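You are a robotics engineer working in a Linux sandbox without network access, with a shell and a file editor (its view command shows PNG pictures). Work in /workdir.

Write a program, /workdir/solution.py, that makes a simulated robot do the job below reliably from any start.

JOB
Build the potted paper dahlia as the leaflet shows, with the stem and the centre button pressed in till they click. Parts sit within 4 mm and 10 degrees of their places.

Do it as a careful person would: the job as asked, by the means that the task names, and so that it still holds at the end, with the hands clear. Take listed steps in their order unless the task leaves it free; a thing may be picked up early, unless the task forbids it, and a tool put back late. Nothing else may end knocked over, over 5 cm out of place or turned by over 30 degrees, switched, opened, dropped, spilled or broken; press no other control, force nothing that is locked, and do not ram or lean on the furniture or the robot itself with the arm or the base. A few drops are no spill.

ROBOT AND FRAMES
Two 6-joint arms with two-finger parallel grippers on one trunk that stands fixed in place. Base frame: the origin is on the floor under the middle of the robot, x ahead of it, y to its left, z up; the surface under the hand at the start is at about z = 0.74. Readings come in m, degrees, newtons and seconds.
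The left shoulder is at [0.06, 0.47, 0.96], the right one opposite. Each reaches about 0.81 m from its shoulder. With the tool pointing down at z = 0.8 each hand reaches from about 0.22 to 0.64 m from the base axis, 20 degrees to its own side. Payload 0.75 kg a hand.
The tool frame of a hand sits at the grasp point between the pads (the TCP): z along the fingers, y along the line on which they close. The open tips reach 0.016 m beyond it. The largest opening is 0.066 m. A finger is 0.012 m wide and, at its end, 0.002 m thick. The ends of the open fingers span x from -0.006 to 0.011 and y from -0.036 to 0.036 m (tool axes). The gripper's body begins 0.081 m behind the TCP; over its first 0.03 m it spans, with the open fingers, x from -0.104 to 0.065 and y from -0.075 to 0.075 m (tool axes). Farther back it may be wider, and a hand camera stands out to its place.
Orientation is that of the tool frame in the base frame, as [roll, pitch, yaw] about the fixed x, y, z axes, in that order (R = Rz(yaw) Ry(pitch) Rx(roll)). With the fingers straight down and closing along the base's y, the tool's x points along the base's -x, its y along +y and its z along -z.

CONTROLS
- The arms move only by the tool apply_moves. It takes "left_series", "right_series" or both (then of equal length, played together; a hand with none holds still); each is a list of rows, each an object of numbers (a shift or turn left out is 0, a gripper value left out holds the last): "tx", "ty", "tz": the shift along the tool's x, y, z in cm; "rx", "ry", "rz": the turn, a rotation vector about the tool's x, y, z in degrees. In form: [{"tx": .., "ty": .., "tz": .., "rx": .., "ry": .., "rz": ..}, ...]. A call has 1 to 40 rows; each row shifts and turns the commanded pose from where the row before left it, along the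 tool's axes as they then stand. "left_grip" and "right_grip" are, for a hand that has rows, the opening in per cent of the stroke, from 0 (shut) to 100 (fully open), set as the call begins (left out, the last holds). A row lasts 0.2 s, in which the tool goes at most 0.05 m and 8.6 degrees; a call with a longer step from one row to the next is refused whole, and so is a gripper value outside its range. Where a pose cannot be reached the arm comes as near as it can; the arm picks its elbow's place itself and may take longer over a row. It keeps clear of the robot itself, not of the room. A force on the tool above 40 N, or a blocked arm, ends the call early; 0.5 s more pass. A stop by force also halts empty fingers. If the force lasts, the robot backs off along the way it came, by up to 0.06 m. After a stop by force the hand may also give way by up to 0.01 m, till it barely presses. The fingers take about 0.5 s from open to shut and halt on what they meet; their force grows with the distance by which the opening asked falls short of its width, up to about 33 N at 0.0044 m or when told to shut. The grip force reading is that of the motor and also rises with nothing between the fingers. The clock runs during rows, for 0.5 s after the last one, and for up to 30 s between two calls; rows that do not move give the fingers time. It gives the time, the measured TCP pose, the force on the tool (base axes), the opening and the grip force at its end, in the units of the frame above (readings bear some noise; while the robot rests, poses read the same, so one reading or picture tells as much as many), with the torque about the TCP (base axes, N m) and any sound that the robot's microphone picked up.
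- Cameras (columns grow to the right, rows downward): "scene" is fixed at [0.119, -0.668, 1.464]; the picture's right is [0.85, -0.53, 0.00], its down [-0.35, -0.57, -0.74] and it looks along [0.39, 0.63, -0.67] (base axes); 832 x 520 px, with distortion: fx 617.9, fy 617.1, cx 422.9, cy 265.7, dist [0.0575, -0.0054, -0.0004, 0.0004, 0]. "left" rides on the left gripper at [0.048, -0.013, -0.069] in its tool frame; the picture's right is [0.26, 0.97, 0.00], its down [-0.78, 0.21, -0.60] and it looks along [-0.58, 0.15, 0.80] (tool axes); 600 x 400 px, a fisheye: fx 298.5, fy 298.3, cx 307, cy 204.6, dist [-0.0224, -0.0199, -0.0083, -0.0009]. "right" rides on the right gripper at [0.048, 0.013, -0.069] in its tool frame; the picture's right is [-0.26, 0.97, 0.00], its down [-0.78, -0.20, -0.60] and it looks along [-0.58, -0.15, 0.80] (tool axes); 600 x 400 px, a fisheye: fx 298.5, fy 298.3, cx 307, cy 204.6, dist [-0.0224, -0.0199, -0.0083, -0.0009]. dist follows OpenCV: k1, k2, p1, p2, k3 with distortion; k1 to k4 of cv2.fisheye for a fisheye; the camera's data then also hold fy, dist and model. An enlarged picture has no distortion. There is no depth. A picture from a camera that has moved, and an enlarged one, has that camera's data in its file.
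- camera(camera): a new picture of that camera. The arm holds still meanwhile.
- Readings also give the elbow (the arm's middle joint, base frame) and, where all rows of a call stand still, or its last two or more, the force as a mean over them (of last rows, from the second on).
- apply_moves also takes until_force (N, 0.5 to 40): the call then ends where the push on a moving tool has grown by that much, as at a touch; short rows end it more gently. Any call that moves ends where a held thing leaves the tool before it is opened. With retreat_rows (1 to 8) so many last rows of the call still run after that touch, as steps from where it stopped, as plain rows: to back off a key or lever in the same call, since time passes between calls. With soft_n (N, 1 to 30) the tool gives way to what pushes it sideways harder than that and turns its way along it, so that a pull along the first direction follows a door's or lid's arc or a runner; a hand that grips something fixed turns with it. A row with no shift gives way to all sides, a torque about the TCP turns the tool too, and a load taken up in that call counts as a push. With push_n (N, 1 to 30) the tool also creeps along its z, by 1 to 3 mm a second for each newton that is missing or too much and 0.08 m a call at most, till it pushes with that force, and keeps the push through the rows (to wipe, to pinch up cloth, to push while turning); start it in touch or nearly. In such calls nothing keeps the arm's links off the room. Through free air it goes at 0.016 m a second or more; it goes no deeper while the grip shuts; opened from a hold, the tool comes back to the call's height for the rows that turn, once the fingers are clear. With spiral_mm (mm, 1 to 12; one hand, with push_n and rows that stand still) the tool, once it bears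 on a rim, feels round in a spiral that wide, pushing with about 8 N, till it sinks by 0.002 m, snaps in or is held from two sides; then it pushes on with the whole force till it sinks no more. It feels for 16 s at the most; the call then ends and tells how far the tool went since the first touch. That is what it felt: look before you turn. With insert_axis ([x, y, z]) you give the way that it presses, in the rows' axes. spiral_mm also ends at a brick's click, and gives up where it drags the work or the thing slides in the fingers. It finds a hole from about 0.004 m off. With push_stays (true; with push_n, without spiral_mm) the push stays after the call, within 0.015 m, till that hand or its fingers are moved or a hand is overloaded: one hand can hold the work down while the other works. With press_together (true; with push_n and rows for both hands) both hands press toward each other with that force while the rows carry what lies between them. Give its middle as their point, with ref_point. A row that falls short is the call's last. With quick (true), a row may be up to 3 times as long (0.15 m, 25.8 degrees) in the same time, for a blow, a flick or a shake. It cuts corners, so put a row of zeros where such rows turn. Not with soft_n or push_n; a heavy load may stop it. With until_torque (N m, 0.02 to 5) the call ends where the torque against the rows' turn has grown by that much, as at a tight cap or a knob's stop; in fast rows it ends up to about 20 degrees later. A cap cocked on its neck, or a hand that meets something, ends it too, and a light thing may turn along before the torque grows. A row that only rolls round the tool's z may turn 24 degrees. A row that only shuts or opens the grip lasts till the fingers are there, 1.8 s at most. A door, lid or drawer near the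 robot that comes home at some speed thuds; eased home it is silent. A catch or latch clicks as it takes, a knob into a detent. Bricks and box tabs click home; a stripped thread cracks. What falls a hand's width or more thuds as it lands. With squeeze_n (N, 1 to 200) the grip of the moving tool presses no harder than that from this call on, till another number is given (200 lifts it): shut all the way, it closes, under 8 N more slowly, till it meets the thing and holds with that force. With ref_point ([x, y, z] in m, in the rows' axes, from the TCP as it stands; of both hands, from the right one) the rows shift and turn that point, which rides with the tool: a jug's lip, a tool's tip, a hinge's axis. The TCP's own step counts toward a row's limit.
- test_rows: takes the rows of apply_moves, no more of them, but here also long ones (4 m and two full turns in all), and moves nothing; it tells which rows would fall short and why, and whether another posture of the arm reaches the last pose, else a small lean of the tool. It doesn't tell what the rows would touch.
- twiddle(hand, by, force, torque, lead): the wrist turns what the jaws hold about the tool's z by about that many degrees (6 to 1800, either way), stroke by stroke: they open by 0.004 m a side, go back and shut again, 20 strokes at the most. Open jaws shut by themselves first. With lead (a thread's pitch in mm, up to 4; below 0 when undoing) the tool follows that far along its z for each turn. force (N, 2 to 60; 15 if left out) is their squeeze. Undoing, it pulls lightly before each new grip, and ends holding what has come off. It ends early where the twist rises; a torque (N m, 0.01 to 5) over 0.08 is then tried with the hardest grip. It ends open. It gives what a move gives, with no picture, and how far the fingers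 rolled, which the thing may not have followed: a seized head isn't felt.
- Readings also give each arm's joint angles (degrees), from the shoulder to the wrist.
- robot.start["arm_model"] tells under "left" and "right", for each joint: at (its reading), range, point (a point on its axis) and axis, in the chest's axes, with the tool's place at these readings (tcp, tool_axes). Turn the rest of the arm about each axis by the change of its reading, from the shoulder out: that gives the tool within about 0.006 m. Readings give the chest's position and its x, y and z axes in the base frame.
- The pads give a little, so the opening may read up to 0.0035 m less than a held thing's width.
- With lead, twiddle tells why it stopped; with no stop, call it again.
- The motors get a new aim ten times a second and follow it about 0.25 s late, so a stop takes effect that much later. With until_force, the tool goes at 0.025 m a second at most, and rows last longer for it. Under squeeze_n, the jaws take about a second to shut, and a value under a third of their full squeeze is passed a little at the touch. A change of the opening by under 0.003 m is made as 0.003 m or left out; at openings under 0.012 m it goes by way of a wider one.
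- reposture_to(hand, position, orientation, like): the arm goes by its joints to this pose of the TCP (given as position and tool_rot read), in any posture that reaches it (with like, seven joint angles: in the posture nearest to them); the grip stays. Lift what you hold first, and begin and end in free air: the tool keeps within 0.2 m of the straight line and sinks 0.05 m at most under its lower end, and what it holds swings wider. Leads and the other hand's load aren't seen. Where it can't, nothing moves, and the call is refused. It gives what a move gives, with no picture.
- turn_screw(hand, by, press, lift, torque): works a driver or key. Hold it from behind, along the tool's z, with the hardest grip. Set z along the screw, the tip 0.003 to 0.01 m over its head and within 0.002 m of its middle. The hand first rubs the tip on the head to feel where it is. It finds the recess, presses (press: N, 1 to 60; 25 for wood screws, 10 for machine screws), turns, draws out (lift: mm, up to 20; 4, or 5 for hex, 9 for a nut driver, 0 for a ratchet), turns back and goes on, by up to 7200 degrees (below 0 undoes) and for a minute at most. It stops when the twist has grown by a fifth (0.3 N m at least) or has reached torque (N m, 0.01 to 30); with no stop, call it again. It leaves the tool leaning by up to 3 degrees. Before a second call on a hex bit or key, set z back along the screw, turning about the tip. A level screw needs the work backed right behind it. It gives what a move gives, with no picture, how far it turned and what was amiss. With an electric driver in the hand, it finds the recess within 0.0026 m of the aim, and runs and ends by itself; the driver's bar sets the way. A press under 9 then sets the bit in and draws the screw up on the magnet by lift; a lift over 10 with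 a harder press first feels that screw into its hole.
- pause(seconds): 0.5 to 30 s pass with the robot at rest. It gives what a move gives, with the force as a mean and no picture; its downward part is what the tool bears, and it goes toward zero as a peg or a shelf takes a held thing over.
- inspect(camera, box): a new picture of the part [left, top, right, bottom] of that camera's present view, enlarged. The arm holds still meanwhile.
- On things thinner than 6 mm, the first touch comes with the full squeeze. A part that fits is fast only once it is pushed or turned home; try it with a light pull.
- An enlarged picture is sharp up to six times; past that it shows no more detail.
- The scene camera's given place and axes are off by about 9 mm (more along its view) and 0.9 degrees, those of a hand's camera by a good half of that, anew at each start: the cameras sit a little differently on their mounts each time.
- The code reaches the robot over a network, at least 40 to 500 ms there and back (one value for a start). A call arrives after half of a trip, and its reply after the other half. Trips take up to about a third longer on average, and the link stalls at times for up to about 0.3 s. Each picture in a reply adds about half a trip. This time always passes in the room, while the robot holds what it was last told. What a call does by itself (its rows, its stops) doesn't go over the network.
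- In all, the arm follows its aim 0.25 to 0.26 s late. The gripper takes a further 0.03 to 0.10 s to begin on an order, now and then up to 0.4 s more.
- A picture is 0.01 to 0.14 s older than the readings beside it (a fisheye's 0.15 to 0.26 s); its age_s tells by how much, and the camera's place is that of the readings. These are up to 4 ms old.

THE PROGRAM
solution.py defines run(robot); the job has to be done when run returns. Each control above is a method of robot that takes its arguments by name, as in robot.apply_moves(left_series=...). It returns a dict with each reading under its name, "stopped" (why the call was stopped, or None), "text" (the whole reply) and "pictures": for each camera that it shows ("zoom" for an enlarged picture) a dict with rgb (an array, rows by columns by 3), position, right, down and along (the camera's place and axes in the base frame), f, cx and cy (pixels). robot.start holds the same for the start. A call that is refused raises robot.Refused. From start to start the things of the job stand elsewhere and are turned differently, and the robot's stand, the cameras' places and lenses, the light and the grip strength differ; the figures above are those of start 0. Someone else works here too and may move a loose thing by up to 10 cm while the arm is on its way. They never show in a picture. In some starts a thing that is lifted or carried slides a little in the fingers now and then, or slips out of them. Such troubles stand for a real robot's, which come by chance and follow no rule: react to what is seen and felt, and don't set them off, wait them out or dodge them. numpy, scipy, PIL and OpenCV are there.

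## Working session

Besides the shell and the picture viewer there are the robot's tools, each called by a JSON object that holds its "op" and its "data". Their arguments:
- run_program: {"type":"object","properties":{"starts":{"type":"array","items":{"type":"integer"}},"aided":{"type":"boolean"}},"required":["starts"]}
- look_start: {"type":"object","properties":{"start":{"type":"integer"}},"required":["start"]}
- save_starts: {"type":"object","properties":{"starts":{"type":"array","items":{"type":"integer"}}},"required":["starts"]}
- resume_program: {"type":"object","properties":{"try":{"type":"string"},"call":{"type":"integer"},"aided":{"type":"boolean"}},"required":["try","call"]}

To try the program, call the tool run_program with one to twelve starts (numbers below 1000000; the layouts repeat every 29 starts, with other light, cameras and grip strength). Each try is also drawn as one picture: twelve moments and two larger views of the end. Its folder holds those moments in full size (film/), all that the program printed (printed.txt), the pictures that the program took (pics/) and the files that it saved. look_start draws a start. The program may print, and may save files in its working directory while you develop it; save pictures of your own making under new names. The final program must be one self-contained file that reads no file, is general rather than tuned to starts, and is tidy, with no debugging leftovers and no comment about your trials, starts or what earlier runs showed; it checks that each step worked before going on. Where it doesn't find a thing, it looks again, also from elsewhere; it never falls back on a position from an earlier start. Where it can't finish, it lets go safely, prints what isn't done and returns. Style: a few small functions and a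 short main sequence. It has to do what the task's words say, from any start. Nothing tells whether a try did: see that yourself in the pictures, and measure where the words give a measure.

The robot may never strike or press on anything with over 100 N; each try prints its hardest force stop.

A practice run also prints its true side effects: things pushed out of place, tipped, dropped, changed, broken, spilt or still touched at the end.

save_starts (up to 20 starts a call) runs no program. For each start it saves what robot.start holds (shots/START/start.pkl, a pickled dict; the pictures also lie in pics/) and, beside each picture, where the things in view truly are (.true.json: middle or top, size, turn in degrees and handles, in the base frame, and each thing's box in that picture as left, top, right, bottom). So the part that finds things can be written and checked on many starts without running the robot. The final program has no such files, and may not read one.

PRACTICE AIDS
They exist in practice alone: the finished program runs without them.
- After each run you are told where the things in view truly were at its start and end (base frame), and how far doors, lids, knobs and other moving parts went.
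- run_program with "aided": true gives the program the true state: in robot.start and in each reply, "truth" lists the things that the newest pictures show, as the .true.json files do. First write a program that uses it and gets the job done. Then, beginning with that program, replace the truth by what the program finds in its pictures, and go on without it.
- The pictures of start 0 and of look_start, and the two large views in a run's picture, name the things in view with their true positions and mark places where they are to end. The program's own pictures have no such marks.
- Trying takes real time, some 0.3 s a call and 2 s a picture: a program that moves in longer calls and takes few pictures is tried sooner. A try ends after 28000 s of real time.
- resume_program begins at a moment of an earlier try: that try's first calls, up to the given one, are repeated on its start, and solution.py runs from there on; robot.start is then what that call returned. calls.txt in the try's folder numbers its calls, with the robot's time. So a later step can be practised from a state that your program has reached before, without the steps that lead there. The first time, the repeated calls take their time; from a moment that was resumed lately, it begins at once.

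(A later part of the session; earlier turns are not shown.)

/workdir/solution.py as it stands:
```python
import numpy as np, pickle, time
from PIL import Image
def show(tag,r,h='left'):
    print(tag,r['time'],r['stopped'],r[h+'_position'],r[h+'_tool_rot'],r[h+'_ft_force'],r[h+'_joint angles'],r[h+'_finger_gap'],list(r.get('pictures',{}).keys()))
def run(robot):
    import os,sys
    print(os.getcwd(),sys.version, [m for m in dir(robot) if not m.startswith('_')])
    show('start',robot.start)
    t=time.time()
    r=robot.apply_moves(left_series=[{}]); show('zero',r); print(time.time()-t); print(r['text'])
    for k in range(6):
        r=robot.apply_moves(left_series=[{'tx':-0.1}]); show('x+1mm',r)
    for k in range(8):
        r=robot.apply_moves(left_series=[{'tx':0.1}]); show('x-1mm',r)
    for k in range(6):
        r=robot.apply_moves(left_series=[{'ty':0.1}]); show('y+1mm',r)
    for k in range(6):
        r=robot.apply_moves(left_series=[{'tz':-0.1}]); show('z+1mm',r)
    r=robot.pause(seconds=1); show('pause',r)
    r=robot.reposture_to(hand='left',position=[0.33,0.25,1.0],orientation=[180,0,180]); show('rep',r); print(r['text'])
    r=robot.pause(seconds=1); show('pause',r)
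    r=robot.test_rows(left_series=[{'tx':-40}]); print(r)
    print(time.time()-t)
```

{"op": "run_program", "data": {"starts": [0]}}

```text
start 0: the program ran to its end; ended at 28 s after 31 calls; force stops 0; side effects: none; picture: runs/003_start0/film.png
truly, at the start (base frame, m): weighted clay pot middle [0.351, -0.052, 0.765], turned -2.0 degrees; felt soil disc middle [0.247, -0.132, 0.745], turned 86.0 degrees; stem sleeve middle [0.457, 0.013, 0.75], turned -96.0 degrees; large leaf pair middle [0.528, 0.186, 0.746], turned 98.0 degrees; stem sleeve middle [0.548, -0.19, 0.75], turned 26.0 degrees; small leaf pair middle [0.447, -0.303, 0.746], turned -60.0 degrees; stem sleeve middle [0.431, 0.137, 0.75], turned 134.0 degrees; star calyx middle [0.284, 0.098, 0.746], turned -65.0 degrees; crimson petal ring middle [0.257, 0.244, 0.745], turned 74.0 degrees; dark pink petal ring middle [0.595, -0.333, 0.746], turned -95.0 degrees; rose pink petal ring middle [0.242, -0.28, 0.748], turned -51.0 degrees; coral petal ring middle [0.43, 0.212, 0.749], turned -1.0 degrees; peach petal ring middle [0.472, -0.137, 0.749], turned 12.0 degrees; cream petal ring middle [0.376, 0.116, 0.749], turned -10.0 degrees; stamen ring middle [0.255, -0.017, 0.745], turned -139.0 degrees; flower stem middle [0.529, 0.032, 0.858], turned 12.0 degrees
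truly, at the end (base frame, m): weighted clay pot middle [0.351, -0.052, 0.765], turned -2.0 degrees; felt soil disc middle [0.247, -0.132, 0.745], turned 86.0 degrees; stem sleeve middle [0.457, 0.013, 0.75], turned -96.0 degrees; large leaf pair middle [0.528, 0.186, 0.746], turned 98.0 degrees; stem sleeve middle [0.548, -0.19, 0.75], turned 26.0 degrees; small leaf pair middle [0.447, -0.303, 0.746], turned -60.0 degrees; stem sleeve middle [0.431, 0.137, 0.75], turned 134.0 degrees; star calyx middle [0.284, 0.098, 0.746], turned -65.0 degrees; crimson petal ring middle [0.257, 0.244, 0.745], turned 74.0 degrees; dark pink petal ring middle [0.595, -0.333, 0.746], turned -95.0 degrees; rose pink petal ring middle [0.242, -0.28, 0.748], turned -51.0 degrees; coral petal ring middle [0.43, 0.212, 0.749], turned -1.0 degrees; peach petal ring middle [0.472, -0.137, 0.749], turned 12.0 degrees; cream petal ring middle [0.376, 0.116, 0.749], turned -10.0 degrees; stamen ring middle [0.255, -0.017, 0.745], turned -139.0 degrees; flower stem middle [0.529, 0.032, 0.858], turned 12.0 degrees
4.7, 51.7] 0.0659 []
y+1mm 17.4 None [0.3299, 0.1242, 1.044] [178.6, -1.2, 179.8] [5.2, -5.2, 1.9] [52.0, 17.1, 0.0, 70.1, 0.1, 94.6, 51.7] 0.0659 []
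y+1mm 18.3 None [0.3302, 0.1246, 1.0441] [178.6, -1.2, 179.8] [4.7, -6.4, 1.2] [51.9, 17.1, 0.0, 70.1, 0.1, 94.6, 51.6] 0.0659 []
z+1mm 19.1 None [0.3307, 0.1251, 1.0441] [178.6, -1.2, 179.8] [2.4, -3.5, 0.2] [51.8, 17.1, 0.0, 70.1, 0.1, 94.6, 51.6] 0.0659 []
z+1mm 20.0 None [0.3306, 0.1252, 1.0443] [178.6, -1.2, 179.8] [2.9, -4.1, 0.0] [51.8, 17.1, 0.0, 70.2, 0.1, 94.6, 51.6] 0.0659 []
z+1mm 20.8 None [0.3309, 0.1256, 1.0445] [178.6, -1.2, 179.8] [1.9, -2.0, -1.2] [51.8, 17.1, 0.0, 70.2, 0.1, 94.7, 51.5] 0.0659 []
z+1mm 21.6 None [0.3303, 0.1264, 1.0446] [178.4, -1.3, 179.8] [0.6, -1.6, -0.8] [51.8, 17.0, 0.0, 70.1, 0.1, 94.9, 51.5] 0.0659 []
z+1mm 22.5 None [0.3303, 0.1264, 1.0449] [178.5, -1.3, 179.8] [1.3, -3.1, -1.4] [51.8, 17.0, 0.0, 70.1, 0.1, 94.9, 51.5] 0.0659 []
z+1mm 23.4 None [0.33, 0.1269, 1.0457] [178.3, -1.4, 179.8] [-0.3, 0.6, -2.4] [51.8, 17.0, 0.0, 70.0, 0.1, 95.2, 51.5] 0.0659 []
pause 25.0 None [0.3301, 0.1268, 1.0468] [178.4, -1.3, 179.8] [0.1, 0.3, -3.3] [51.8, 16.9, 0.0, 69.8, 0.1, 95.3, 51.5] 0.0659 []
rep 26.5 None [0.3304, 0.2495, 0.9916] [179.1, -1.1, 179.9] [4.2, -2.9, 0.4] [39.2, 0.5, 0.0, 102.7, 0.1, 78.3, 39.0] 0.0659 []
time: 26.5
left_position: [0.3304, 0.2495, 0.9916]
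left_tool_rot: [179.1, -1.1, 179.9]
left_ft_force: [4.2, -2.9, 0.4]
left_moment: [0.11, 0.07, -0.01]
left_finger_gap: 0.0659
left_grasp_force: 0.1
left_joint angles: [39.2, 0.5, 0.0, 102.7, 0.1, 78.3, 39.0]
left_elbow: [0.1079, 0.4311, 1.2602]
right_position: [0.2587, -0.1275, 1.0888]
right_tool_rot: [-179.4, -0.4, -179.9]
right_ft_force: [-0.6, 0.0, -0.5]
right_moment: [0.0, -0.04, 0.01]
right_finger_gap: 0.0659
right_grasp_force: 0.2
right_joint angles: [59.9, 8.1, 0.0, 74.3, 0.0, 98.4, 59.7]
right_elbow: [0.111, -0.3819, 1.249]
chest position: [-0.0, 0.0, 0.9601]
chest axes: [[1.0, 0.0, 0.0], [0.0, 1.0, 0.0], [0.0, 0.0, 1.0]]
pause 28.2 None [0.3301, 0.2498, 0.9913] [179.1, -1.1, 179.9] [3.3, -4.0, 0.9] [39.2, 0.4, 0.0, 102.8, 0.1, 78.3, 39.0] 0.0659 []
{'stopped': None, 'text': 'left hand would fall short: row 1 (row 1: the arm is stretched; short by 0.157 m and 0.0 degrees; no clear posture reaches the last pose from here)', 'left hand would fall short': 'row 1 (row 1: the arm is stretched; short by 0.157 m and 0.0 degrees; no clear posture reaches the last pose from here)', 'pictures': {}}
16.712482213974
```

```bash
cd /workdir; head -50 runs/003_start0/printed.txt | cut -c1-260
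```

```text
/workdir/runs/003_start0 3.13.15 (main, Aug  5 2026, 12:25:43) [GCC 15.3.0] ['Refused', 'start']
start 0.0 None [0.3317, 0.1219, 1.0494] [179.2, -0.6, 179.8] [0.0, 0.7, 1.0] [52.1, 17.2, 0.0, 68.9, 0.0, 94.8, 51.8] 0.0659 ['scene', 'right', 'left']
zero 0.8 None [0.3317, 0.1219, 1.0494] [179.2, -0.6, 179.8] [-0.2, 0.5, 0.4] [52.1, 17.2, 0.0, 68.9, 0.0, 94.8, 51.8] 0.0659 []
0.4351356029510498
time: 0.8
left_position: [0.3317, 0.1219, 1.0494]
left_tool_rot: [179.2, -0.6, 179.8]
left_ft_force: [-0.2, 0.5, 0.4]
left_mean force: [0.08, 0.12, 0.05]
left_moment: [0.01, -0.05, 0.04]
left_finger_gap: 0.0659
left_grasp_force: 0.1
left_joint angles: [52.1, 17.2, 0.0, 68.9, 0.0, 94.8, 51.8]
left_elbow: [0.15, 0.3549, 1.229]
right_position: [0.2587, -0.1275, 1.0883]
right_tool_rot: [-179.4, -0.4, -179.9]
right_ft_force: [-0.7, -1.1, -0.5]
right_mean force: [-0.56, -1.16, -0.95]
right_moment: [0.09, -0.05, 0.03]
right_finger_gap: 0.0659
right_grasp_force: 0.0
right_joint angles: [59.9, 8.1, 0.0, 74.4, 0.0, 98.2, 59.7]
right_elbow: [0.1109, -0.3831, 1.249]
left joints allow a turn about the tool's z of: [220.0, -120.0]
chest position: [-0.0, 0.0, 0.9601]
chest axes: [[1.0, 0.0, 0.0], [0.0, 1.0, 0.0], [0.0, 0.0, 1.0]]
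x+1mm 1.8 None [0.3317, 0.1219, 1.0494] [179.2, -0.6, 179.8] [-1.9, 1.9, -0.8] [52.1, 17.2, 0.0, 68.9, 0.0, 94.8, 51.8] 0.0659 []
x+1mm 2.7 None [0.3321, 0.1223, 1.0494] [179.2, -0.6, 179.8] [-1.8, 3.6, -1.8] [52.0, 17.2, 0.0, 68.9, 0.0, 94.9, 51.7] 0.0659 []
x+1mm 3.5 None [0.3329, 0.1224, 1.0496] [179.3, -0.6, 179.8] [-2.5, 4.3, -2.8] [51.9, 17.2, 0.0, 68.9, 0.0, 94.9, 51.6] 0.0659 []
x+1mm 4.4 None [0.3343, 0.1227, 1.0509] [179.4, -0.5, 179.8] [-4.1, 4.2, -2.7] [51.7, 17.3, 0.0, 68.6, 0.0, 95.0, 51.5] 0.0659 []
x+1mm 5.2 None [0.3348, 0.1219, 1.0511] [179.4, -0.5, 179.8] [-3.9, 4.8, -2.4] [51.7, 17.5, 0.0, 68.2, 0.0, 95.1, 51.4] 0.0659 []
x+1mm 6.1 None [0.3355, 0.1223, 1.0512] [179.4, -0.5, 179.8] [-3.7, 3.7, -1.3] [51.6, 17.5, 0.0, 68.2, 0.0, 95.1, 51.4] 0.0659 []
x-1mm 7.0 None [0.3355, 0.1223, 1.0512] [179.4, -0.5, 179.8] [-2.8, 2.3, -1.7] [51.6, 17.5, 0.0, 68.1, 0.0, 95.1, 51.4] 0.0659 []
x-1mm 7.8 None [0.3356, 0.1223, 1.0512] [179.4, -0.5, 179.8] [-2.7, 2.3, -1.1] [51.6, 17.5, 0.0, 68.1, 0.0, 95.1, 51.3] 0.0659 []
x-1mm 8.7 None [0.3356, 0.1222, 1.0511] [179.4, -0.5, 179.8] [-0.3, -0.1, 0.2] [51.6, 17.5, 0.0, 68.1, 0.0, 95.1, 51.3] 0.0659 []
x-1mm 9.5 None [0.3355, 0.1222, 1.051] [179.4, -0.5, 179.8] [1.7, -2.2, 1.5] [51.6, 17.5, 0.0, 68.1, 0.0, 95.1, 51.4] 0.0659 []
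x-1mm 10.4 None [0.3353, 0.1221, 1.0509] [179.4, -0.5, 179.8] [1.3, -1.0, 1.6] [51.6, 17.5, 0.0, 68.2, 0.0, 95.1, 51.4] 0.0659 []
x-1mm 11.2 None [0.3344, 0.1223, 1.0497] [179.2, -0.6, 179.8] [2.1, -1.8, 2.4] [51.7, 17.5, 0.0, 68.4, 0.0, 95.1, 51.5] 0.0659 []
x-1mm 12.1 None [0.3334, 0.1222, 1.049] [179.1, -0.7, 179.8] [2.7, -3.7, 2.4] [51.8, 17.5, 0.0, 68.6, 0.0, 95.0, 51.6] 0.0659 []
x-1mm 13.0 None [0.3324, 0.122, 1.0481] [179.0, -0.8, 179.8] [3.3, -3.9, 2.2] [52.0, 17.5, 0.0, 68.8, 0.0, 95.0, 51.7] 0.0659 []
y+1mm 14.0 None [0.3317, 0.1222, 1.0463] [178.9, -0.9, 179.8] [3.3, -4.6, 3.0] [52.0, 17.5, 0.0, 69.1, 0.1, 94.8, 51.7] 0.0659 []
y+1mm 14.8 None [0.3314, 0.1227, 1.0451] [178.7, -1.0, 179.8] [4.5, -6.2, 2.0] [52.0, 17.5, 0.0, 69.4, 0.1, 94.8, 51.7] 0.0659 []
y+1mm 15.7 None [0.331, 0.123, 1.0443] [178.7, -1.1, 179.8] [4.0, -7.3, 1.9] [52.0, 17.4, 0.0, 69.6, 0.1, 94.7, 51.7] 0.0659 []
y+1mm 16.6 None [0.3307, 0.1236, 1.0436] [178.6, -1.2, 179.8] [3.9, -5.9, 1.9] [52.0, 17.4, 0.0, 69.8, 0.1, 94.7, 51.7] 0.0659 []
y+1mm 17.4 None [0.3299, 0.1242, 1.044] [178.6, -1.2, 179.8] [5.2, -5.2, 1.9] [52.0, 17.1, 0.0, 70.1, 0.1, 94.6, 51.7] 0.0659 []
y+1mm 18.3 None [0.3302, 0.1246, 1.0441] [178.6, -1.2, 179.8] [4.7, -6.4, 1.2] [51.9, 17.1, 0.0, 70.1, 0.1, 94.6, 51.6] 0.0659 []
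z+1mm 19.1 None [0.3307, 0.1251, 1.0441] [178.6, -1.2, 179.8] [2.4, -3.5, 0.2] [51.8, 17.1, 0.0, 70.1, 0.1, 94.6, 51.6] 0.0659 []
z+1mm 20.0 None [0.3306, 0.1252, 1.0443] [178.6, -1.2, 179.8] [2.9, -4.1, 0.0] [51.8, 17.1, 0.0, 70.2, 0.1, 94.6, 51.6] 0.0659 []
z+1mm 20.8 None [0.3309, 0.1256, 1.0445] [178.6, -1.2, 179.8] [1.9, -2.0, -1.2] [51.8, 17.1, 0.0, 70.2, 0.1, 94.7, 51.5] 0.0659 []
z+1mm 21.6 None [0.3303, 0.1264, 1.0446] [178.4, -1.3, 179.8] [0.6, -1.6, -0.8] [51.8, 17.0, 0.0, 70.1, 0.1, 94.9, 51.5] 0.0659 []
```

```bash
mkdir -p /workdir/src /workdir/dev; cd /workdir
cat > dev/kin.py <<'EOF'
import numpy as np
from scipy.spatial.transform import Rotation as Rot
SIDE={'left':-1.0,'right':1.0}
def rx(a): return Rot.from_euler('x',a,degrees=True).as_matrix()
def ry(a):
    c,s=np.cos(np.radians(a)),np.sin(np.radians(a)); return np.array([[c,0,s],[0,1,0],[-s,0,c]])
def rz(a):
    c,s=np.cos(np.radians(a)),np.sin(np.radians(a)); return np.array([[c,-s,0],[s,c,0],[0,0,1]])
UP,OFF,FORE,HAND=0.3,0.06,0.3,0.1997
def shoulder(h): return np.array([0.06,-0.47*SIDE[h],0.96])
def fk(h,q,full=False):
    s=SIDE[h]; A=rz(s*q[0])@ry(q[1]); e=shoulder(h)+A@[OFF,0,UP]
    B=A@ry(q[2]); w=e+B[:,2]*FORE
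    R=B@rz(s*q[3])@ry(q[4])@rz(s*q[5]); p=w+R[:,2]*HAND
    return (p,R,e,w) if full else (p,R)
def ik(h,p,R,near=None):
    s=SIDE[h]; w=p-R[:,2]*HAND-shoulder(h)
    q1=s*np.degrees(np.arctan2(w[1],w[0])); r=np.hypot(w[0],w[1]); d=np.linalg.norm(w)
    L=np.hypot(UP,OFF); o=np.degrees(np.arctan2(OFF,UP))
    c=(d*d-L*L-FORE**2)/(2*L*FORE)
    if abs(c)>1: return None
    b=np.arccos(c); a=np.arctan2(r,w[2])-np.arctan2(FORE*np.sin(b),L+FORE*c)
    q2=np.degrees(a)-o; q3=np.degrees(b)+o
    M=(rz(s*q1)@ry(q2+q3)).T@R
    q5=np.degrees(np.arccos(np.clip(M[2,2],-1,1)))
    q4=s*np.degrees(np.arctan2(M[1,2],M[0,2])); q6=s*np.degrees(np.arctan2(M[2,1],-M[2,0]))
    return np.array([q1,q2,q3,q4,q5,q6])
def joints(r,h): return np.array(r[h+'_joint angles'])[[0,1,3,4,5,6]]
def pose(r,h): return np.array(r[h+'_position']),Rot.from_euler('xyz',r[h+'_tool_rot'],degrees=True).as_matrix()
def tool(az,tilt):
    "fingers pointing toward azimuth az, tilted from straight down, fisheye on top"
    return rz(az)@ry(180-tilt)@rz(180)
EOF
cd dev; python3 - <<'EOF'
from kin import *
import pickle
for i in range(0,20,3):
    s=pickle.load(open(f'../shots/{i}/start.pkl','rb'))
    for h in SIDE:
        m=s['arm_model'][h]; q=np.array(m['at'])[[0,1,3,4,5,6]]
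        p,R,e,w=fk(h,q,True); P,RR=pose(s,h)
        print(i,h,((p-P)*1000).round(2),np.degrees(Rot.from_matrix(R.T@RR).as_rotvec()).round(2),(ik(h,P,RR)-q).round(2))
for h in SIDE:
  for d in (-40,-20,-10,10,20,40):
    S=shoulder(h); p=np.array([.45,0,.985]); az=np.degrees(np.arctan2(*(p-S)[1::-1]))
    print(h,d,ik(h,p,tool(az+d,35)))
EOF
```

```text
0 left [ 0.13 -0.45 -0.06] [-0.04  0.   -0.07] [-0.01 -0.07  0.1  -0.02  0.01  0.05]
0 right [ 0.1   0.3  -0.08] [-0.02 -0.01  0.09] [-0.01 -0.08  0.09  0.   -0.03  0.08]
3 left [ 0.39 -0.22  0.14] [ 0.04 -0.09 -0.04] [ 0.   -0.15  0.21 -0.01 -0.16  0.05]
3 right [ 0.04  0.18 -0.13] [-0.   -0.07 -0.01] [ 0.01 -0.16  0.27 -0.06 -0.15 -0.01]
6 left [ 0.14 -0.55 -0.15] [-0.05  0.   -0.04] [-0.02 -0.08  0.09 -0.03  0.03  0.03]
6 right [ 0.34  0.36 -0.05] [ 0.04 -0.03  0.03] [ 0.04 -0.08  0.1  -0.05  0.    0.06]
9 left [ 0.2  -0.32 -0.  ] [ 0.03 -0.02 -0.04] [-0.   -0.13  0.21 -0.   -0.12  0.03]
9 right [ 0.33  0.34 -0.24] [ 0.01 -0.03  0.09] [ 0.01 -0.11  0.1  -0.03 -0.01  0.1 ]
12 left [ 0.3  -0.35 -0.13] [-0.03 -0.02 -0.09] [ 0.02 -0.09  0.11 -0.04 -0.01  0.12]
12 right [ 0.13  0.23 -0.29] [-0.02 -0.06  0.05] [ 0.   -0.09  0.07 -0.03 -0.04  0.06]
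15 left [ 0.14 -0.31 -0.03] [ 0.01 -0.03 -0.02] [-0.01 -0.08  0.09 -0.02 -0.04  0.01]
15 right [ 0.31  0.35 -0.04] [-0.05 -0.02  0.05] [-0.   -0.13  0.19  0.02 -0.1   0.05]
18 left [ 0.17 -0.28  0.03] [ 0.01 -0.06 -0.05] [ 0.   -0.09  0.14 -0.03 -0.1   0.05]
18 right [0.18 0.38 0.01] [-0.03 -0.04  0.09] [ 0.   -0.12  0.16 -0.02 -0.08  0.1 ]
left -40 [ 42.30109378  37.0151285   55.81963984  28.07888058  64.92907685
 124.95392489]
left -20 [ 45.8619601   31.24067092  65.80462486  17.58978171  51.78173252
 148.47360505]
left -10 [ 48.0270545   29.82598192  68.19009582   9.45479954  47.9952287
 163.52501396]
left 10 [  52.60203684   29.82598192   68.19009582   -9.45479954   47.9952287
 -163.52501396]
left 20 [  54.76713124   31.24067092   65.80462486  -17.58978171   51.78173252
 -148.47360505]
left 40 [  58.32799756   37.0151285    55.81963984  -28.07888058   64.92907685
 -124.95392489]
right -40 [  58.32799756   37.0151285    55.81963984  -28.07888058   64.92907685
 -124.95392489]
right -20 [  54.76713124   31.24067092   65.80462486  -17.58978171   51.78173252
 -148.47360505]
right -10 [  52.60203684   29.82598192   68.19009582   -9.45479954   47.9952287
 -163.52501396]
right 10 [ 48.0270545   29.82598192  68.19009582   9.45479954  47.9952287
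 163.52501396]
right 20 [ 45.8619601   31.24067092  65.80462486  17.58978171  51.78173252
 148.47360505]
right 40 [ 42.30109378  37.0151285   55.81963984  28.07888058  64.92907685
 124.95392489]
```

```bash
cd /workdir; sed -i 's/0.3,0.06,0.3,0.1997/0.3,0.06,0.2996,0.1997/' dev/kin.py
cat > dev/lib.py <<'EOF'
import pickle, time
from PIL import Image
class Arm:
    def __init__(s,robot,h):
        s.robot,s.h=robot,h; s.r=robot.start; s.q=joints(s.r,h); s.cmd=fk(h,s.q)
    def rows_to(s,poses):
        rows=[]; p,R=s.cmd
        for P,Q in poses:
            t=R.T@(P-p)*100; v=np.degrees(Rot.from_matrix(R.T@Q).as_rotvec())
            rows.append(dict(zip(('tx','ty','tz','rx','ry','rz'),map(float,[*t,*v])))); p,R=P,Q
        s.cmd=(p,R); return rows
    def send(s,rows,**kw):
        for i in range(0,len(rows),40):
            s.r=s.robot.apply_moves(**{s.h+'_series':rows[i:i+40]},**kw)
            if s.r['stopped']: print('STOPPED',s.r['stopped'])
        return s.r
    def goq(s,q,step=0.04,turn=8.0,**kw):
        q=np.array(q,float); n=1
        while True:
            ps=[fk(s.h,s.q+(q-s.q)*k/n) for k in range(n+1)]
            if all(np.linalg.norm(b[0]-a[0])<=step and np.degrees(Rot.from_matrix(a[1].T@b[1]).magnitude())<=turn for a,b in zip(ps,ps[1:])): break
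            n+=1
        s.q=q; return s.send(s.rows_to(ps[1:]),**kw)
    def go(s,p,R,**kw): return s.goq(ik(s.h,np.array(p,float),R),**kw)
    def grip(s,g,**kw): return s.send([{}],**{s.h+'_grip':g},**kw)
    def rep(s,q):
        p,R=fk(s.h,q); like=[q[0],q[1],0,*q[2:]]
        s.r=s.robot.reposture_to(hand=s.h,position=list(map(float,p)),orientation=list(map(float,Rot.from_matrix(R).as_euler('xyz',degrees=True))),like=list(map(float,like)))
        s.q=np.array(q,float); s.cmd=(p,R); return s.r
    def qnow(s): 
        q=ik(s.h,*pose(s.r,s.h)); return q
    def show(s,tag=''):
        p,R=pose(s.r,s.h)
        print(tag,'t',s.r['time'],'err mm',((p-s.cmd[0])*1000).round(1),'dq',(s.qnow()-s.q).round(2),'F',s.r[s.h+'_ft_force'],'gap',s.r[s.h+'_finger_gap'])
def azim(h,p): d=np.array(p)-shoulder(h); return np.degrees(np.arctan2(d[1],d[0]))
def save(name,r,extra=None):
    for k,v in r['pictures'].items(): Image.fromarray(v['rgb']).save(name+'.png')
    for k,v in r['pictures'].items(): pickle.dump(dict({a:b for a,b in v.items() if a!='rgb'},extra=extra,truth=r.get('truth')),open(name+'.pkl','wb'))
EOF
cat > dev/e2.py <<'EOF'
def run(robot):
    t=time.time()
    L,Rr=Arm(robot,'left'),Arm(robot,'right')
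    Rr.rep([95,-20,105,0,95,0]); Rr.show('park'); print(time.time()-t)
    save('scene0',robot.camera(camera='scene')); print('cam time',time.time()-t)
    p=np.array([0.33,0.20,1.02]); R=tool(azim('left',p)-15,35)
    L.rep(ik('left',p,R)); L.show('rep'); print(time.time()-t, L.r['text'][:600])
    save('scene1',robot.camera(camera='scene'),pose(L.r,'left')); print(time.time()-t)
    save('h_open',robot.camera(camera='left'),pose(L.r,'left')); print(time.time()-t)
    save('h_open_z',robot.inspect(camera='left',box=[207,138,407,271]),pose(L.r,'left')); print('zoomtime',time.time()-t)
    for g in (50,28,0):
        L.grip(g); L.show(f'grip{g}')
        save(f'h_g{g}',robot.camera(camera='left'),(pose(L.r,'left'),L.r['left_finger_gap']))
        save(f'h_g{g}_z',robot.inspect(camera='left',box=[207,138,407,271]),(pose(L.r,'left'),L.r['left_finger_gap']))
    # joint dead bands
    q0=L.q.copy()
    for j in range(6):
        for d in (2,0,-2,0):
            q=q0.copy(); q[j]+=d; L.goq(q); L.show(f'j{j} {d}')
    L.grip(50)
    # gripper side views for the right camera
    p=np.array([0.33,0.15,0.95])
    L.go(p,tool(azim('left',p)-15,35)); L.show('side')
    sc=robot.start['pictures']['scene']
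    def px(P):
        d=P-sc['position']; return np.array([d@sc['right'],d@sc['down']])/(d@sc['along'])*sc['f']+[sc['cx'],sc['cy']]
    for name,p,az,tilt in (('a',[0.30,0.15,0.92],-20,0),('b',[0.30,0.15,0.92],-14,30),('c',[0.30,0.15,0.92],-45,0)):
        L.go(p,tool(az,tilt)); L.show(name)
        P,Q=pose(L.r,'left'); c=px(P-Q[:,2]*0.1)
        save('g_'+name,robot.inspect(camera='scene',box=[int(c[0]-140),max(0,int(c[1]-100)),int(c[0]+140),int(c[1]+100)]),(P,Q))
    print(time.time()-t)
EOF
cat dev/kin.py dev/lib.py dev/e2.py > solution.py
cd dev; python3 -c "
from kin import *
for az,t in ((-20,0),(-14,30),(-45,0),(-68,35)): print(ik('left',np.array([.3,.15,.92]),tool(az,t)))"
```

```text
[ 5.31301024e+01  1.28537560e+01  1.00639842e+02 -4.18155826e-15
  6.65064019e+01 -1.46869898e+02]
[  64.18440635    3.32671362  119.64901915  -34.81604402   42.27321331
 -106.6784887 ]
[ 5.31301024e+01  1.28537560e+01  1.00639842e+02 -1.08200583e-15
  6.65064019e+01 -1.71869898e+02]
[ 47.32826477  -1.9086098  128.41772646  30.84007913  23.26426001
 134.07943797]
```

```bash
cd /workdir; sed -i "s/azim('left',p)-15/azim('left',p)+15/g" dev/e2.py; cat dev/kin.py dev/lib.py dev/e2.py > solution.py
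```

```text
(no output)
```

{"op": "run_program", "data": {"starts": [0], "aided": true}}

```text
start 0: the program ran to its end; ended at 43 s after 47 calls; force stops 0; side effects: none; picture: runs/004_start0/film.png
truly, at the start (base frame, m): weighted clay pot middle [0.351, -0.052, 0.765], turned -2.0 degrees; felt soil disc middle [0.247, -0.132, 0.745], turned 86.0 degrees; stem sleeve middle [0.457, 0.013, 0.75], turned -96.0 degrees; large leaf pair middle [0.528, 0.186, 0.746], turned 98.0 degrees; stem sleeve middle [0.548, -0.19, 0.75], turned 26.0 degrees; small leaf pair middle [0.447, -0.303, 0.746], turned -60.0 degrees; stem sleeve middle [0.431, 0.137, 0.75], turned 134.0 degrees; star calyx middle [0.284, 0.098, 0.746], turned -65.0 degrees; crimson petal ring middle [0.257, 0.244, 0.745], turned 74.0 degrees; dark pink petal ring middle [0.595, -0.333, 0.746], turned -95.0 degrees; rose pink petal ring middle [0.242, -0.28, 0.748], turned -51.0 degrees; coral petal ring middle [0.43, 0.212, 0.749], turned -1.0 degrees; peach petal ring middle [0.472, -0.137, 0.749], turned 12.0 degrees; cream petal ring middle [0.376, 0.116, 0.749], turned -10.0 degrees; stamen ring middle [0.255, -0.017, 0.745], turned -139.0 degrees; flower stem middle [0.529, 0.032, 0.858], turned 12.0 degrees
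truly, at the end (base frame, m): weighted clay pot middle [0.351, -0.052, 0.765], turned -2.0 degrees; felt soil disc middle [0.247, -0.132, 0.745], turned 86.0 degrees; stem sleeve middle [0.457, 0.013, 0.75], turned -96.0 degrees; large leaf pair middle [0.528, 0.186, 0.746], turned 98.0 degrees; stem sleeve middle [0.548, -0.19, 0.75], turned 26.0 degrees; small leaf pair middle [0.447, -0.303, 0.746], turned -60.0 degrees; stem sleeve middle [0.431, 0.137, 0.75], turned 134.0 degrees; star calyx middle [0.284, 0.098, 0.746], turned -65.0 degrees; crimson petal ring middle [0.257, 0.244, 0.745], turned 74.0 degrees; dark pink petal ring middle [0.595, -0.333, 0.746], turned -95.0 degrees; rose pink petal ring middle [0.242, -0.28, 0.748], turned -51.0 degrees; coral petal ring middle [0.43, 0.212, 0.749], turned -1.0 degrees; peach petal ring middle [0.472, -0.137, 0.749], turned 12.0 degrees; cream petal ring middle [0.376, 0.116, 0.749], turned -10.0 degrees; stamen ring middle [0.255, -0.017, 0.745], turned -139.0 degrees; flower stem middle [0.529, 0.032, 0.858], turned 12.0 degrees
1 -2. ] dq [-0.06 -0.02  0.34 -0.31  0.05  0.39] F [0.3, 0.4, 1.4] gap 0.0
j1 0 t 17.9 err mm [ -1.    0.2 -10.1] dq [-0.06  1.11  0.33  0.5   0.1  -0.54] F [2.4, -2.7, -1.7] gap 0.0
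j1 -2 t 18.8 err mm [-0.3  0.4 -8.7] dq [-0.1   0.9   0.38  0.29 -0.03 -0.37] F [1.8, -3.0, 0.7] gap 0.0
j1 0 t 19.6 err mm [-1.4  1.3 -2.5] dq [-0.03 -0.06  0.4   0.21  0.01 -0.11] F [-0.7, 0.9, 1.9] gap 0.0
j2 2 t 20.5 err mm [-0.1 -0.2 -1.4] dq [-0.07  0.18  0.02  0.25 -0.04 -0.22] F [0.2, -0.2, 1.0] gap 0.0
j2 0 t 21.3 err mm [-2.1  2.9 -7.6] dq [-0.08  0.25  0.84  0.17  0.02 -0.13] F [-1.9, 2.8, -0.9] gap 0.0
j2 -2 t 22.2 err mm [-2.7  3.3 -9.4] dq [-0.01  0.29  1.03  0.08  0.12 -0.04] F [-2.2, 3.0, -2.2] gap 0.0
j2 0 t 23.3 err mm [ 0.4  0.6 -2.8] dq [-0.04  0.29  0.16 -0.2  -0.06  0.12] F [0.6, 0.0, 1.1] gap 0.0
j3 2 t 24.2 err mm [-0.1  0.6 -3.3] dq [-0.05  0.27  0.24 -0.04 -0.1  -0.05] F [0.1, -0.5, 1.3] gap 0.0
j3 0 t 25.1 err mm [-1.4 -0.1 -3.7] dq [-0.07  0.28  0.2   0.72  0.01 -0.24] F [-1.2, 0.5, 0.0] gap 0.0
j3 -2 t 25.9 err mm [-1.1  1.6 -4.2] dq [-0.06  0.25  0.24  0.25  0.38  0.04] F [0.1, 1.8, 0.1] gap 0.0
j3 0 t 26.8 err mm [-0.5  0.9 -3.6] dq [-0.06  0.24  0.3   0.08 -0.03 -0.24] F [0.1, -0.8, 0.9] gap 0.0
j4 2 t 27.6 err mm [-0.7  0.  -3.5] dq [-0.03  0.24  0.31  0.24 -0.25 -0.18] F [-0.8, -0.1, 0.0] gap 0.0
j4 0 t 28.5 err mm [-1.3  2.2 -4.6] dq [ 0.    0.28  0.26  0.04  0.57 -0.17] F [-0.7, 0.2, 0.2] gap 0.0
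j4 -2 t 29.3 err mm [-1.5  2.2 -4.8] dq [-0.01  0.29  0.23  0.16  0.68 -0.18] F [-0.1, -0.1, 1.1] gap 0.0
j4 0 t 30.2 err mm [-0.2  0.1 -3.3] dq [ 0.01  0.28  0.27 -0.08 -0.22  0.02] F [1.3, -0.1, -0.2] gap 0.0
j5 2 t 31.2 err mm [-0.3  0.4 -3.5] dq [-0.03  0.27  0.29  0.03 -0.17 -0.37] F [-0.5, 0.3, 1.0] gap 0.0
j5 0 t 32.1 err mm [-0.3  0.5 -3.6] dq [ 0.03  0.3   0.28 -0.16 -0.09  0.27] F [0.0, -0.2, -0.6] gap 0.0
j5 -2 t 32.9 err mm [-0.3  0.6 -3.7] dq [-0.02  0.31  0.25 -0.02 -0.05  0.47] F [0.0, -0.4, 0.3] gap 0.0
j5 0 t 33.9 err mm [-0.4  0.6 -3.8] dq [-0.    0.31  0.26 -0.03 -0.03 -0.19] F [0.2, 0.3, 0.3] gap 0.0
side t 36.4 err mm [-0.7  1.6 -0.2] dq [ 0.11 -0.12  0.05 -0.28  0.57  0.44] F [-0.1, -0.8, 2.4] gap 0.033
a t 38.1 err mm [-2.3  2.7 -4.8] dq [ 0.11  0.17  0.76 -0.16 -0.24 -0.03] F [-2.5, 2.8, -0.8] gap 0.033
b t 40.3 err mm [-0.4  1.6 -9.4] dq [-0.2   1.44 -0.29  0.83  0.42 -0.54] F [2.2, -4.9, -0.2] gap 0.033
c t 42.9 err mm [-2.3  3.5 -4.9] dq [ 0.06  0.1   0.89 -0.22 -0.25  0.05] F [-2.8, 3.5, -0.8] gap 0.033
42.18337154388428
```

```bash
cd /workdir; head -40 runs/004_start0/printed.txt | cut -c1-200; python3 -c "
from PIL import Image
d='runs/004_start0/'
W=Image.new('RGB',(1200,800))
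for k,n in enumerate(['h_open','h_g28','h_g28_z','h_g0_z']):
    im=Image.open(d+n+'.png'); print(im.size); W.paste(im.resize((600,400)),((k%2)*600,(k//2)*400))
W.save('view/a.png')"
```

```text
park t 1.6 err mm [ 0.3  1.7 -4.1] dq [-0.1   1.04 -0.08  0.    0.25  0.1 ] F [-0.1, 3.1, 2.4] gap 0.0659
0.7950208187103271
cam time 2.6037533283233643
rep t 5.6 err mm [-0.2 -0.3 -8.8] dq [ 0.16  1.16  0.13 -0.24  0.21  0.49] F [2.7, -3.9, 0.2] gap 0.0659
4.08885645866394 time: 5.6
left_position: [0.3298, 0.1997, 1.0112]
left_tool_rot: [-179.4, -33.7, -30.1]
left_ft_force: [2.7, -3.9, 0.2]
left_moment: [0.16, 0.07, 0.02]
left_finger_gap: 0.0659
left_grasp_force: 0.1
left_joint angles: [51.4, -13.0, 0.0, 120.1, -18.2, 42.7, -148.5]
left_elbow: [0.0539, 0.4772, 1.2661]
right_position: [0.038, -0.2175, 1.0843]
right_tool_rot: [180.0, -1.2, -85.1]
right_ft_force: [-0.3, 3.1, 2.3]
right_moment: [-0.12, 0.0, 0.0]
right_finger_gap: 0.0659
right_grasp_force: 0.0
right_joint angles: [95.0, -19.1, 0.0, 105.1, 0.0, 95.2, 0.0]
right_elbow: [0.0639, -0.512, 1.2631]
chest po
5.726144552230835
7.884235382080078
zoomtime 9.495744943618774
grip50 t 8.1 err mm [-0.3 -0.3 -8.8] dq [0.07 1.12 0.18 0.02 0.1  0.14] F [3.0, -3.9, 0.7] gap 0.033
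grip28 t 9.9 err mm [-0.6  0.1 -8.4] dq [ 0.09  0.96  0.29 -0.05  0.06  0.2 ] F [2.5, -3.5, 1.1] gap 0.0179
grip0 t 11.9 err mm [-1.5  0.  -8.6] dq [ 0.07  0.91  0.3   0.38  0.16 -0.14] F [2.1, -2.0, -1.0] gap 0.0
j0 2 t 13.7 err mm [ 0.7  1.8 -8.1] dq [-0.31  0.89  0.25  0.25  0.17 -0.12] F [1.9, -3.4, 0.9] gap 0.0
j0 0 t 14.6 err mm [-0.7 -0.1 -8. ] dq [-0.04  0.89  0.27  0.39 -0.03 -0.34] F [1.6, -2.8, 0.6] gap 0.0
j0 -2 t 15.4 err mm [-1.5  0.2 -8.4] dq [ 0.15  0.91  0.26  0.09  0.32 -0.04] F [2.5, -2.0, 0.2] gap 0.0
j0 0 t 16.2 err mm [ 0.4  1.4 -7.8] dq [-0.24  0.85  0.27  0.2   0.1  -0.12] F [2.6, -3.5, 0.3] gap 0.0
j1 2 t 17.1 err mm [-0.2  2.1 -2. ] dq [-0.06 -0.02  0.34 -0.31  0.05  0.39] F [0.3, 0.4, 1.4] gap 0.0
j1 0 t 17.9 err mm [ -1.    0.2 -10.1] dq [-0.06  1.11  0.33  0.5   0.1  -0.54] F [2.4, -2.7, -1.7] gap 0.0
j1 -2 t 18.8 err mm [-0.3  0.4 -8.7] dq [-0.1   0.9   0.38  0.29 -0.03 -0.37] F [1.8, -3.0, 0.7] gap 0.0
j1 0 t 19.6 err mm [-1.4  1.3 -2.5] dq [-0.03 -0.06  0.4   0.21  0.01 -0.11] F [-0.7, 0.9, 1.9] gap 0.0
j2 2 t 20.5 err mm [-0.1 -0.2 -1.4] dq [-0.07  0.18  0.02  0.25 -0.04 -0.22] F [0.2, -0.2, 1.0] gap 0.0
j2 0 t 21.3 err mm [-2.1  2.9 -7.6] dq [-0.08  0.25  0.84  0.17  0.02 -0.13] F [-1.9, 2.8, -0.9] gap 0.0
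j2 -2 t 22.2 err mm [-2.7  3.3 -9.4] dq [-0.01  0.29  1.03  0.08  0.12 -0.04] F [-2.2, 3.0, -2.2] gap 0.0
j2 0 t 23.3 err mm [ 0.4  0.6 -2.8] dq [-0.04  0.29  0.16 -0.2  -0.06  0.12] F [0.6, 0.0, 1.1] gap 0.0
(600, 400)
(600, 400)
(600, 600)
(600, 600)
```

View /workdir/view/a.png

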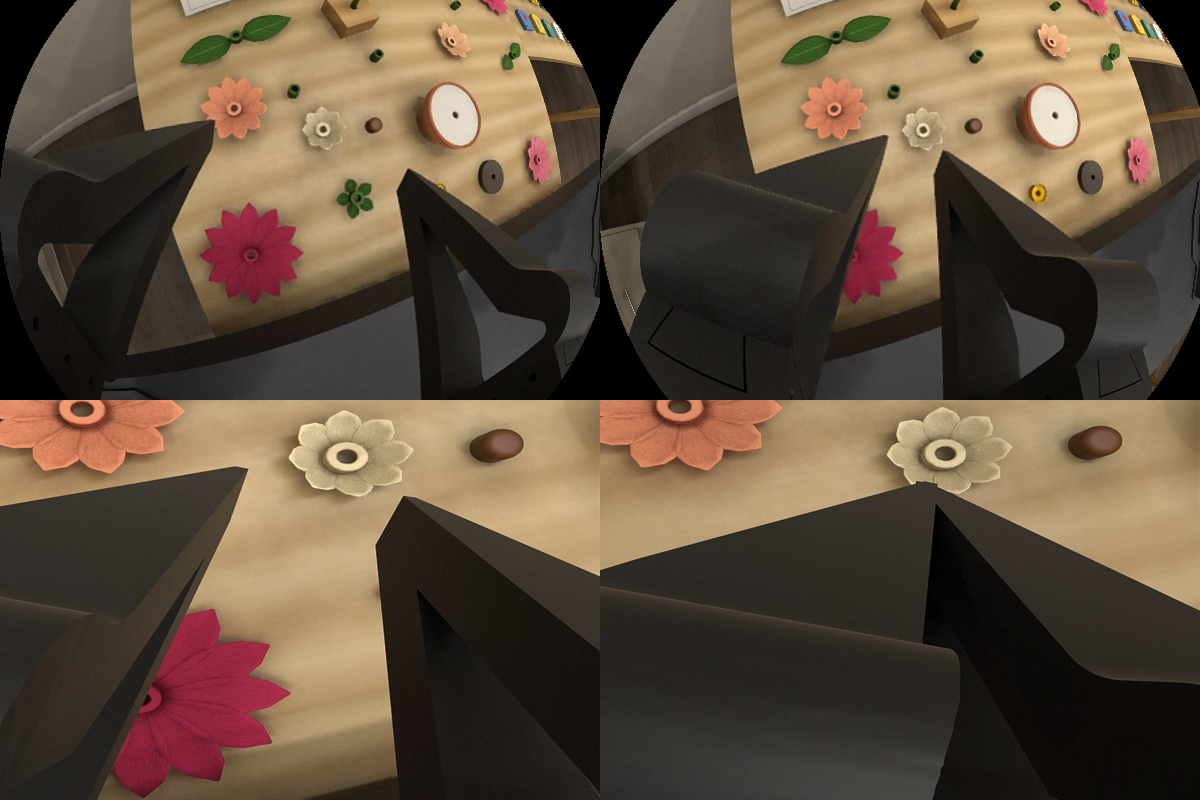

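```bash
cd /workdir; cat > dev/gridview.py <<'EOF'
import pickle,numpy as np,cv2
d='runs/004_start0/'
ims=[]
for n in ('g_a','g_b'):
    c=pickle.load(open(d+n+'.pkl','rb')); im=cv2.imread(d+n+'.png'); P,Q=c['extra']
    def px(X):
        v=P+Q@np.array(X)-c['position']; return tuple(int(round(a)) for a in np.array([v@c['right'],v@c['down']])/(v@c['along'])*c['f']+[c['cx'],c['cy']])
    im=np.clip(im.astype(float)**0.75*4.6,0,255).astype(np.uint8)
    for x in np.arange(-0.16,0.081,0.02): cv2.line(im,px([x,0,0.02]),px([x,0,-0.2]),(0,255,255) if abs(x)<1e-6 else (0,160,0),1)
    for z in np.arange(-0.2,0.021,0.02): cv2.line(im,px([-.16,0,z]),px([0.08,0,z]),(0,255,255) if abs(z)<1e-6 else (0,160,0),1)
    print(Q.T@(c['position']-P))
    ims.append(im)
cv2.imwrite('view/a.png',np.hstack(ims))
EOF
python3 dev/gridview.py
```

```text
[ 0.110884    0.82709659 -0.55702747]
[ 0.28771114  0.8287609  -0.49090707]
```

View /workdir/view/a.png

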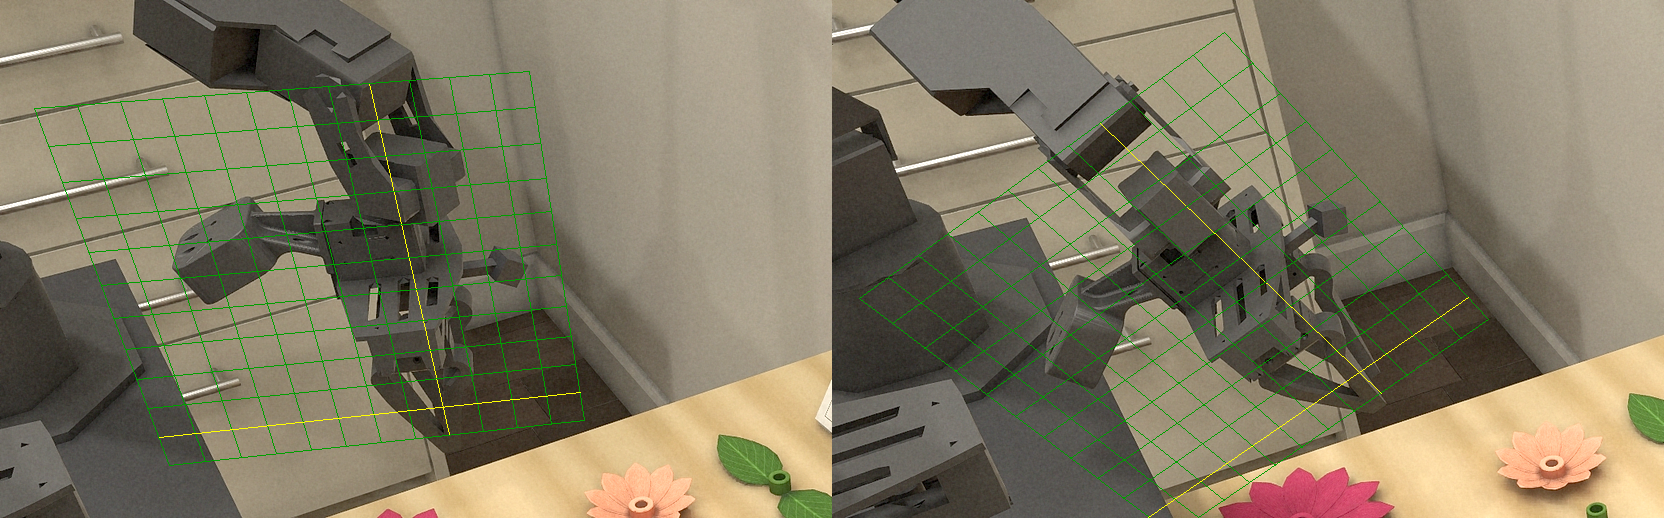

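```bash
cd /workdir
cat > dev/e3.py <<'EOF'
def segdist(a,b,p):
    t=np.clip((p-a)@(b-a)/((b-a)@(b-a)),0,1); return np.linalg.norm(a+t*(b-a)-p)
def run(robot):
    t=time.time()
    arms={h:Arm(robot,h) for h in SIDE}
    park=[95,-20,105,0,95,0]
    for a in arms.values(): a.rep(park)
    r=robot.camera(camera='scene'); save('scene',r)
    truth=r['truth']; stem=np.array([t['centre'][:2] for t in truth if t['name']=='flower stem'][0])
    rng=np.random.default_rng(int(stem[0]*1000))
    for h,a in arms.items():
        n=0; sg=1
        p=np.array([0.3,-0.2*SIDE[h],1.04]); a.rep(ik(h,p,tool(azim(h,p)+15,30)))
        while n<18:
            sg=1 if n<9 else -1
            p=np.array([rng.uniform(.25,.6),-SIDE[h]*rng.uniform(-.1,.35),rng.choice([0.87,1.02])])
            R=tool(azim(h,p)+sg*rng.uniform(10,40),rng.uniform(10,40))
            hi=p.copy(); hi[2]=1.04
            q,qh=ik(h,p,R),ik(h,hi,R)
            if q is None or qh is None or q[1]>66 or q[2]<25 or qh[2]<25: continue
            if p[2]<1 and (segdist(shoulder(h)[:2],p[:2],stem)<0.2 or (p[0]>0.52 and abs(p[1]-0.05)<0.3)): continue
            if n==9: 
                pp=np.array([0.3,-0.2*SIDE[h],1.06]); a.go(pp,tool(azim(h,pp)+15,10)); a.go(pp,tool(azim(h,pp)-15,10))
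            a.goq(qh); a.goq(q)
            r=robot.camera(camera=h)
            save(f'{h}_{n:02d}',r,dict(pose=pose(a.r,h),q=a.qnow(),cmd=a.q,F=a.r[h+'_ft_force'],truth=truth))
            a.goq(qh); n+=1
        a.rep(park)
    print(time.time()-t)
EOF
cat dev/kin.py dev/lib.py dev/e3.py > solution.py
```

```text
(no output)
```

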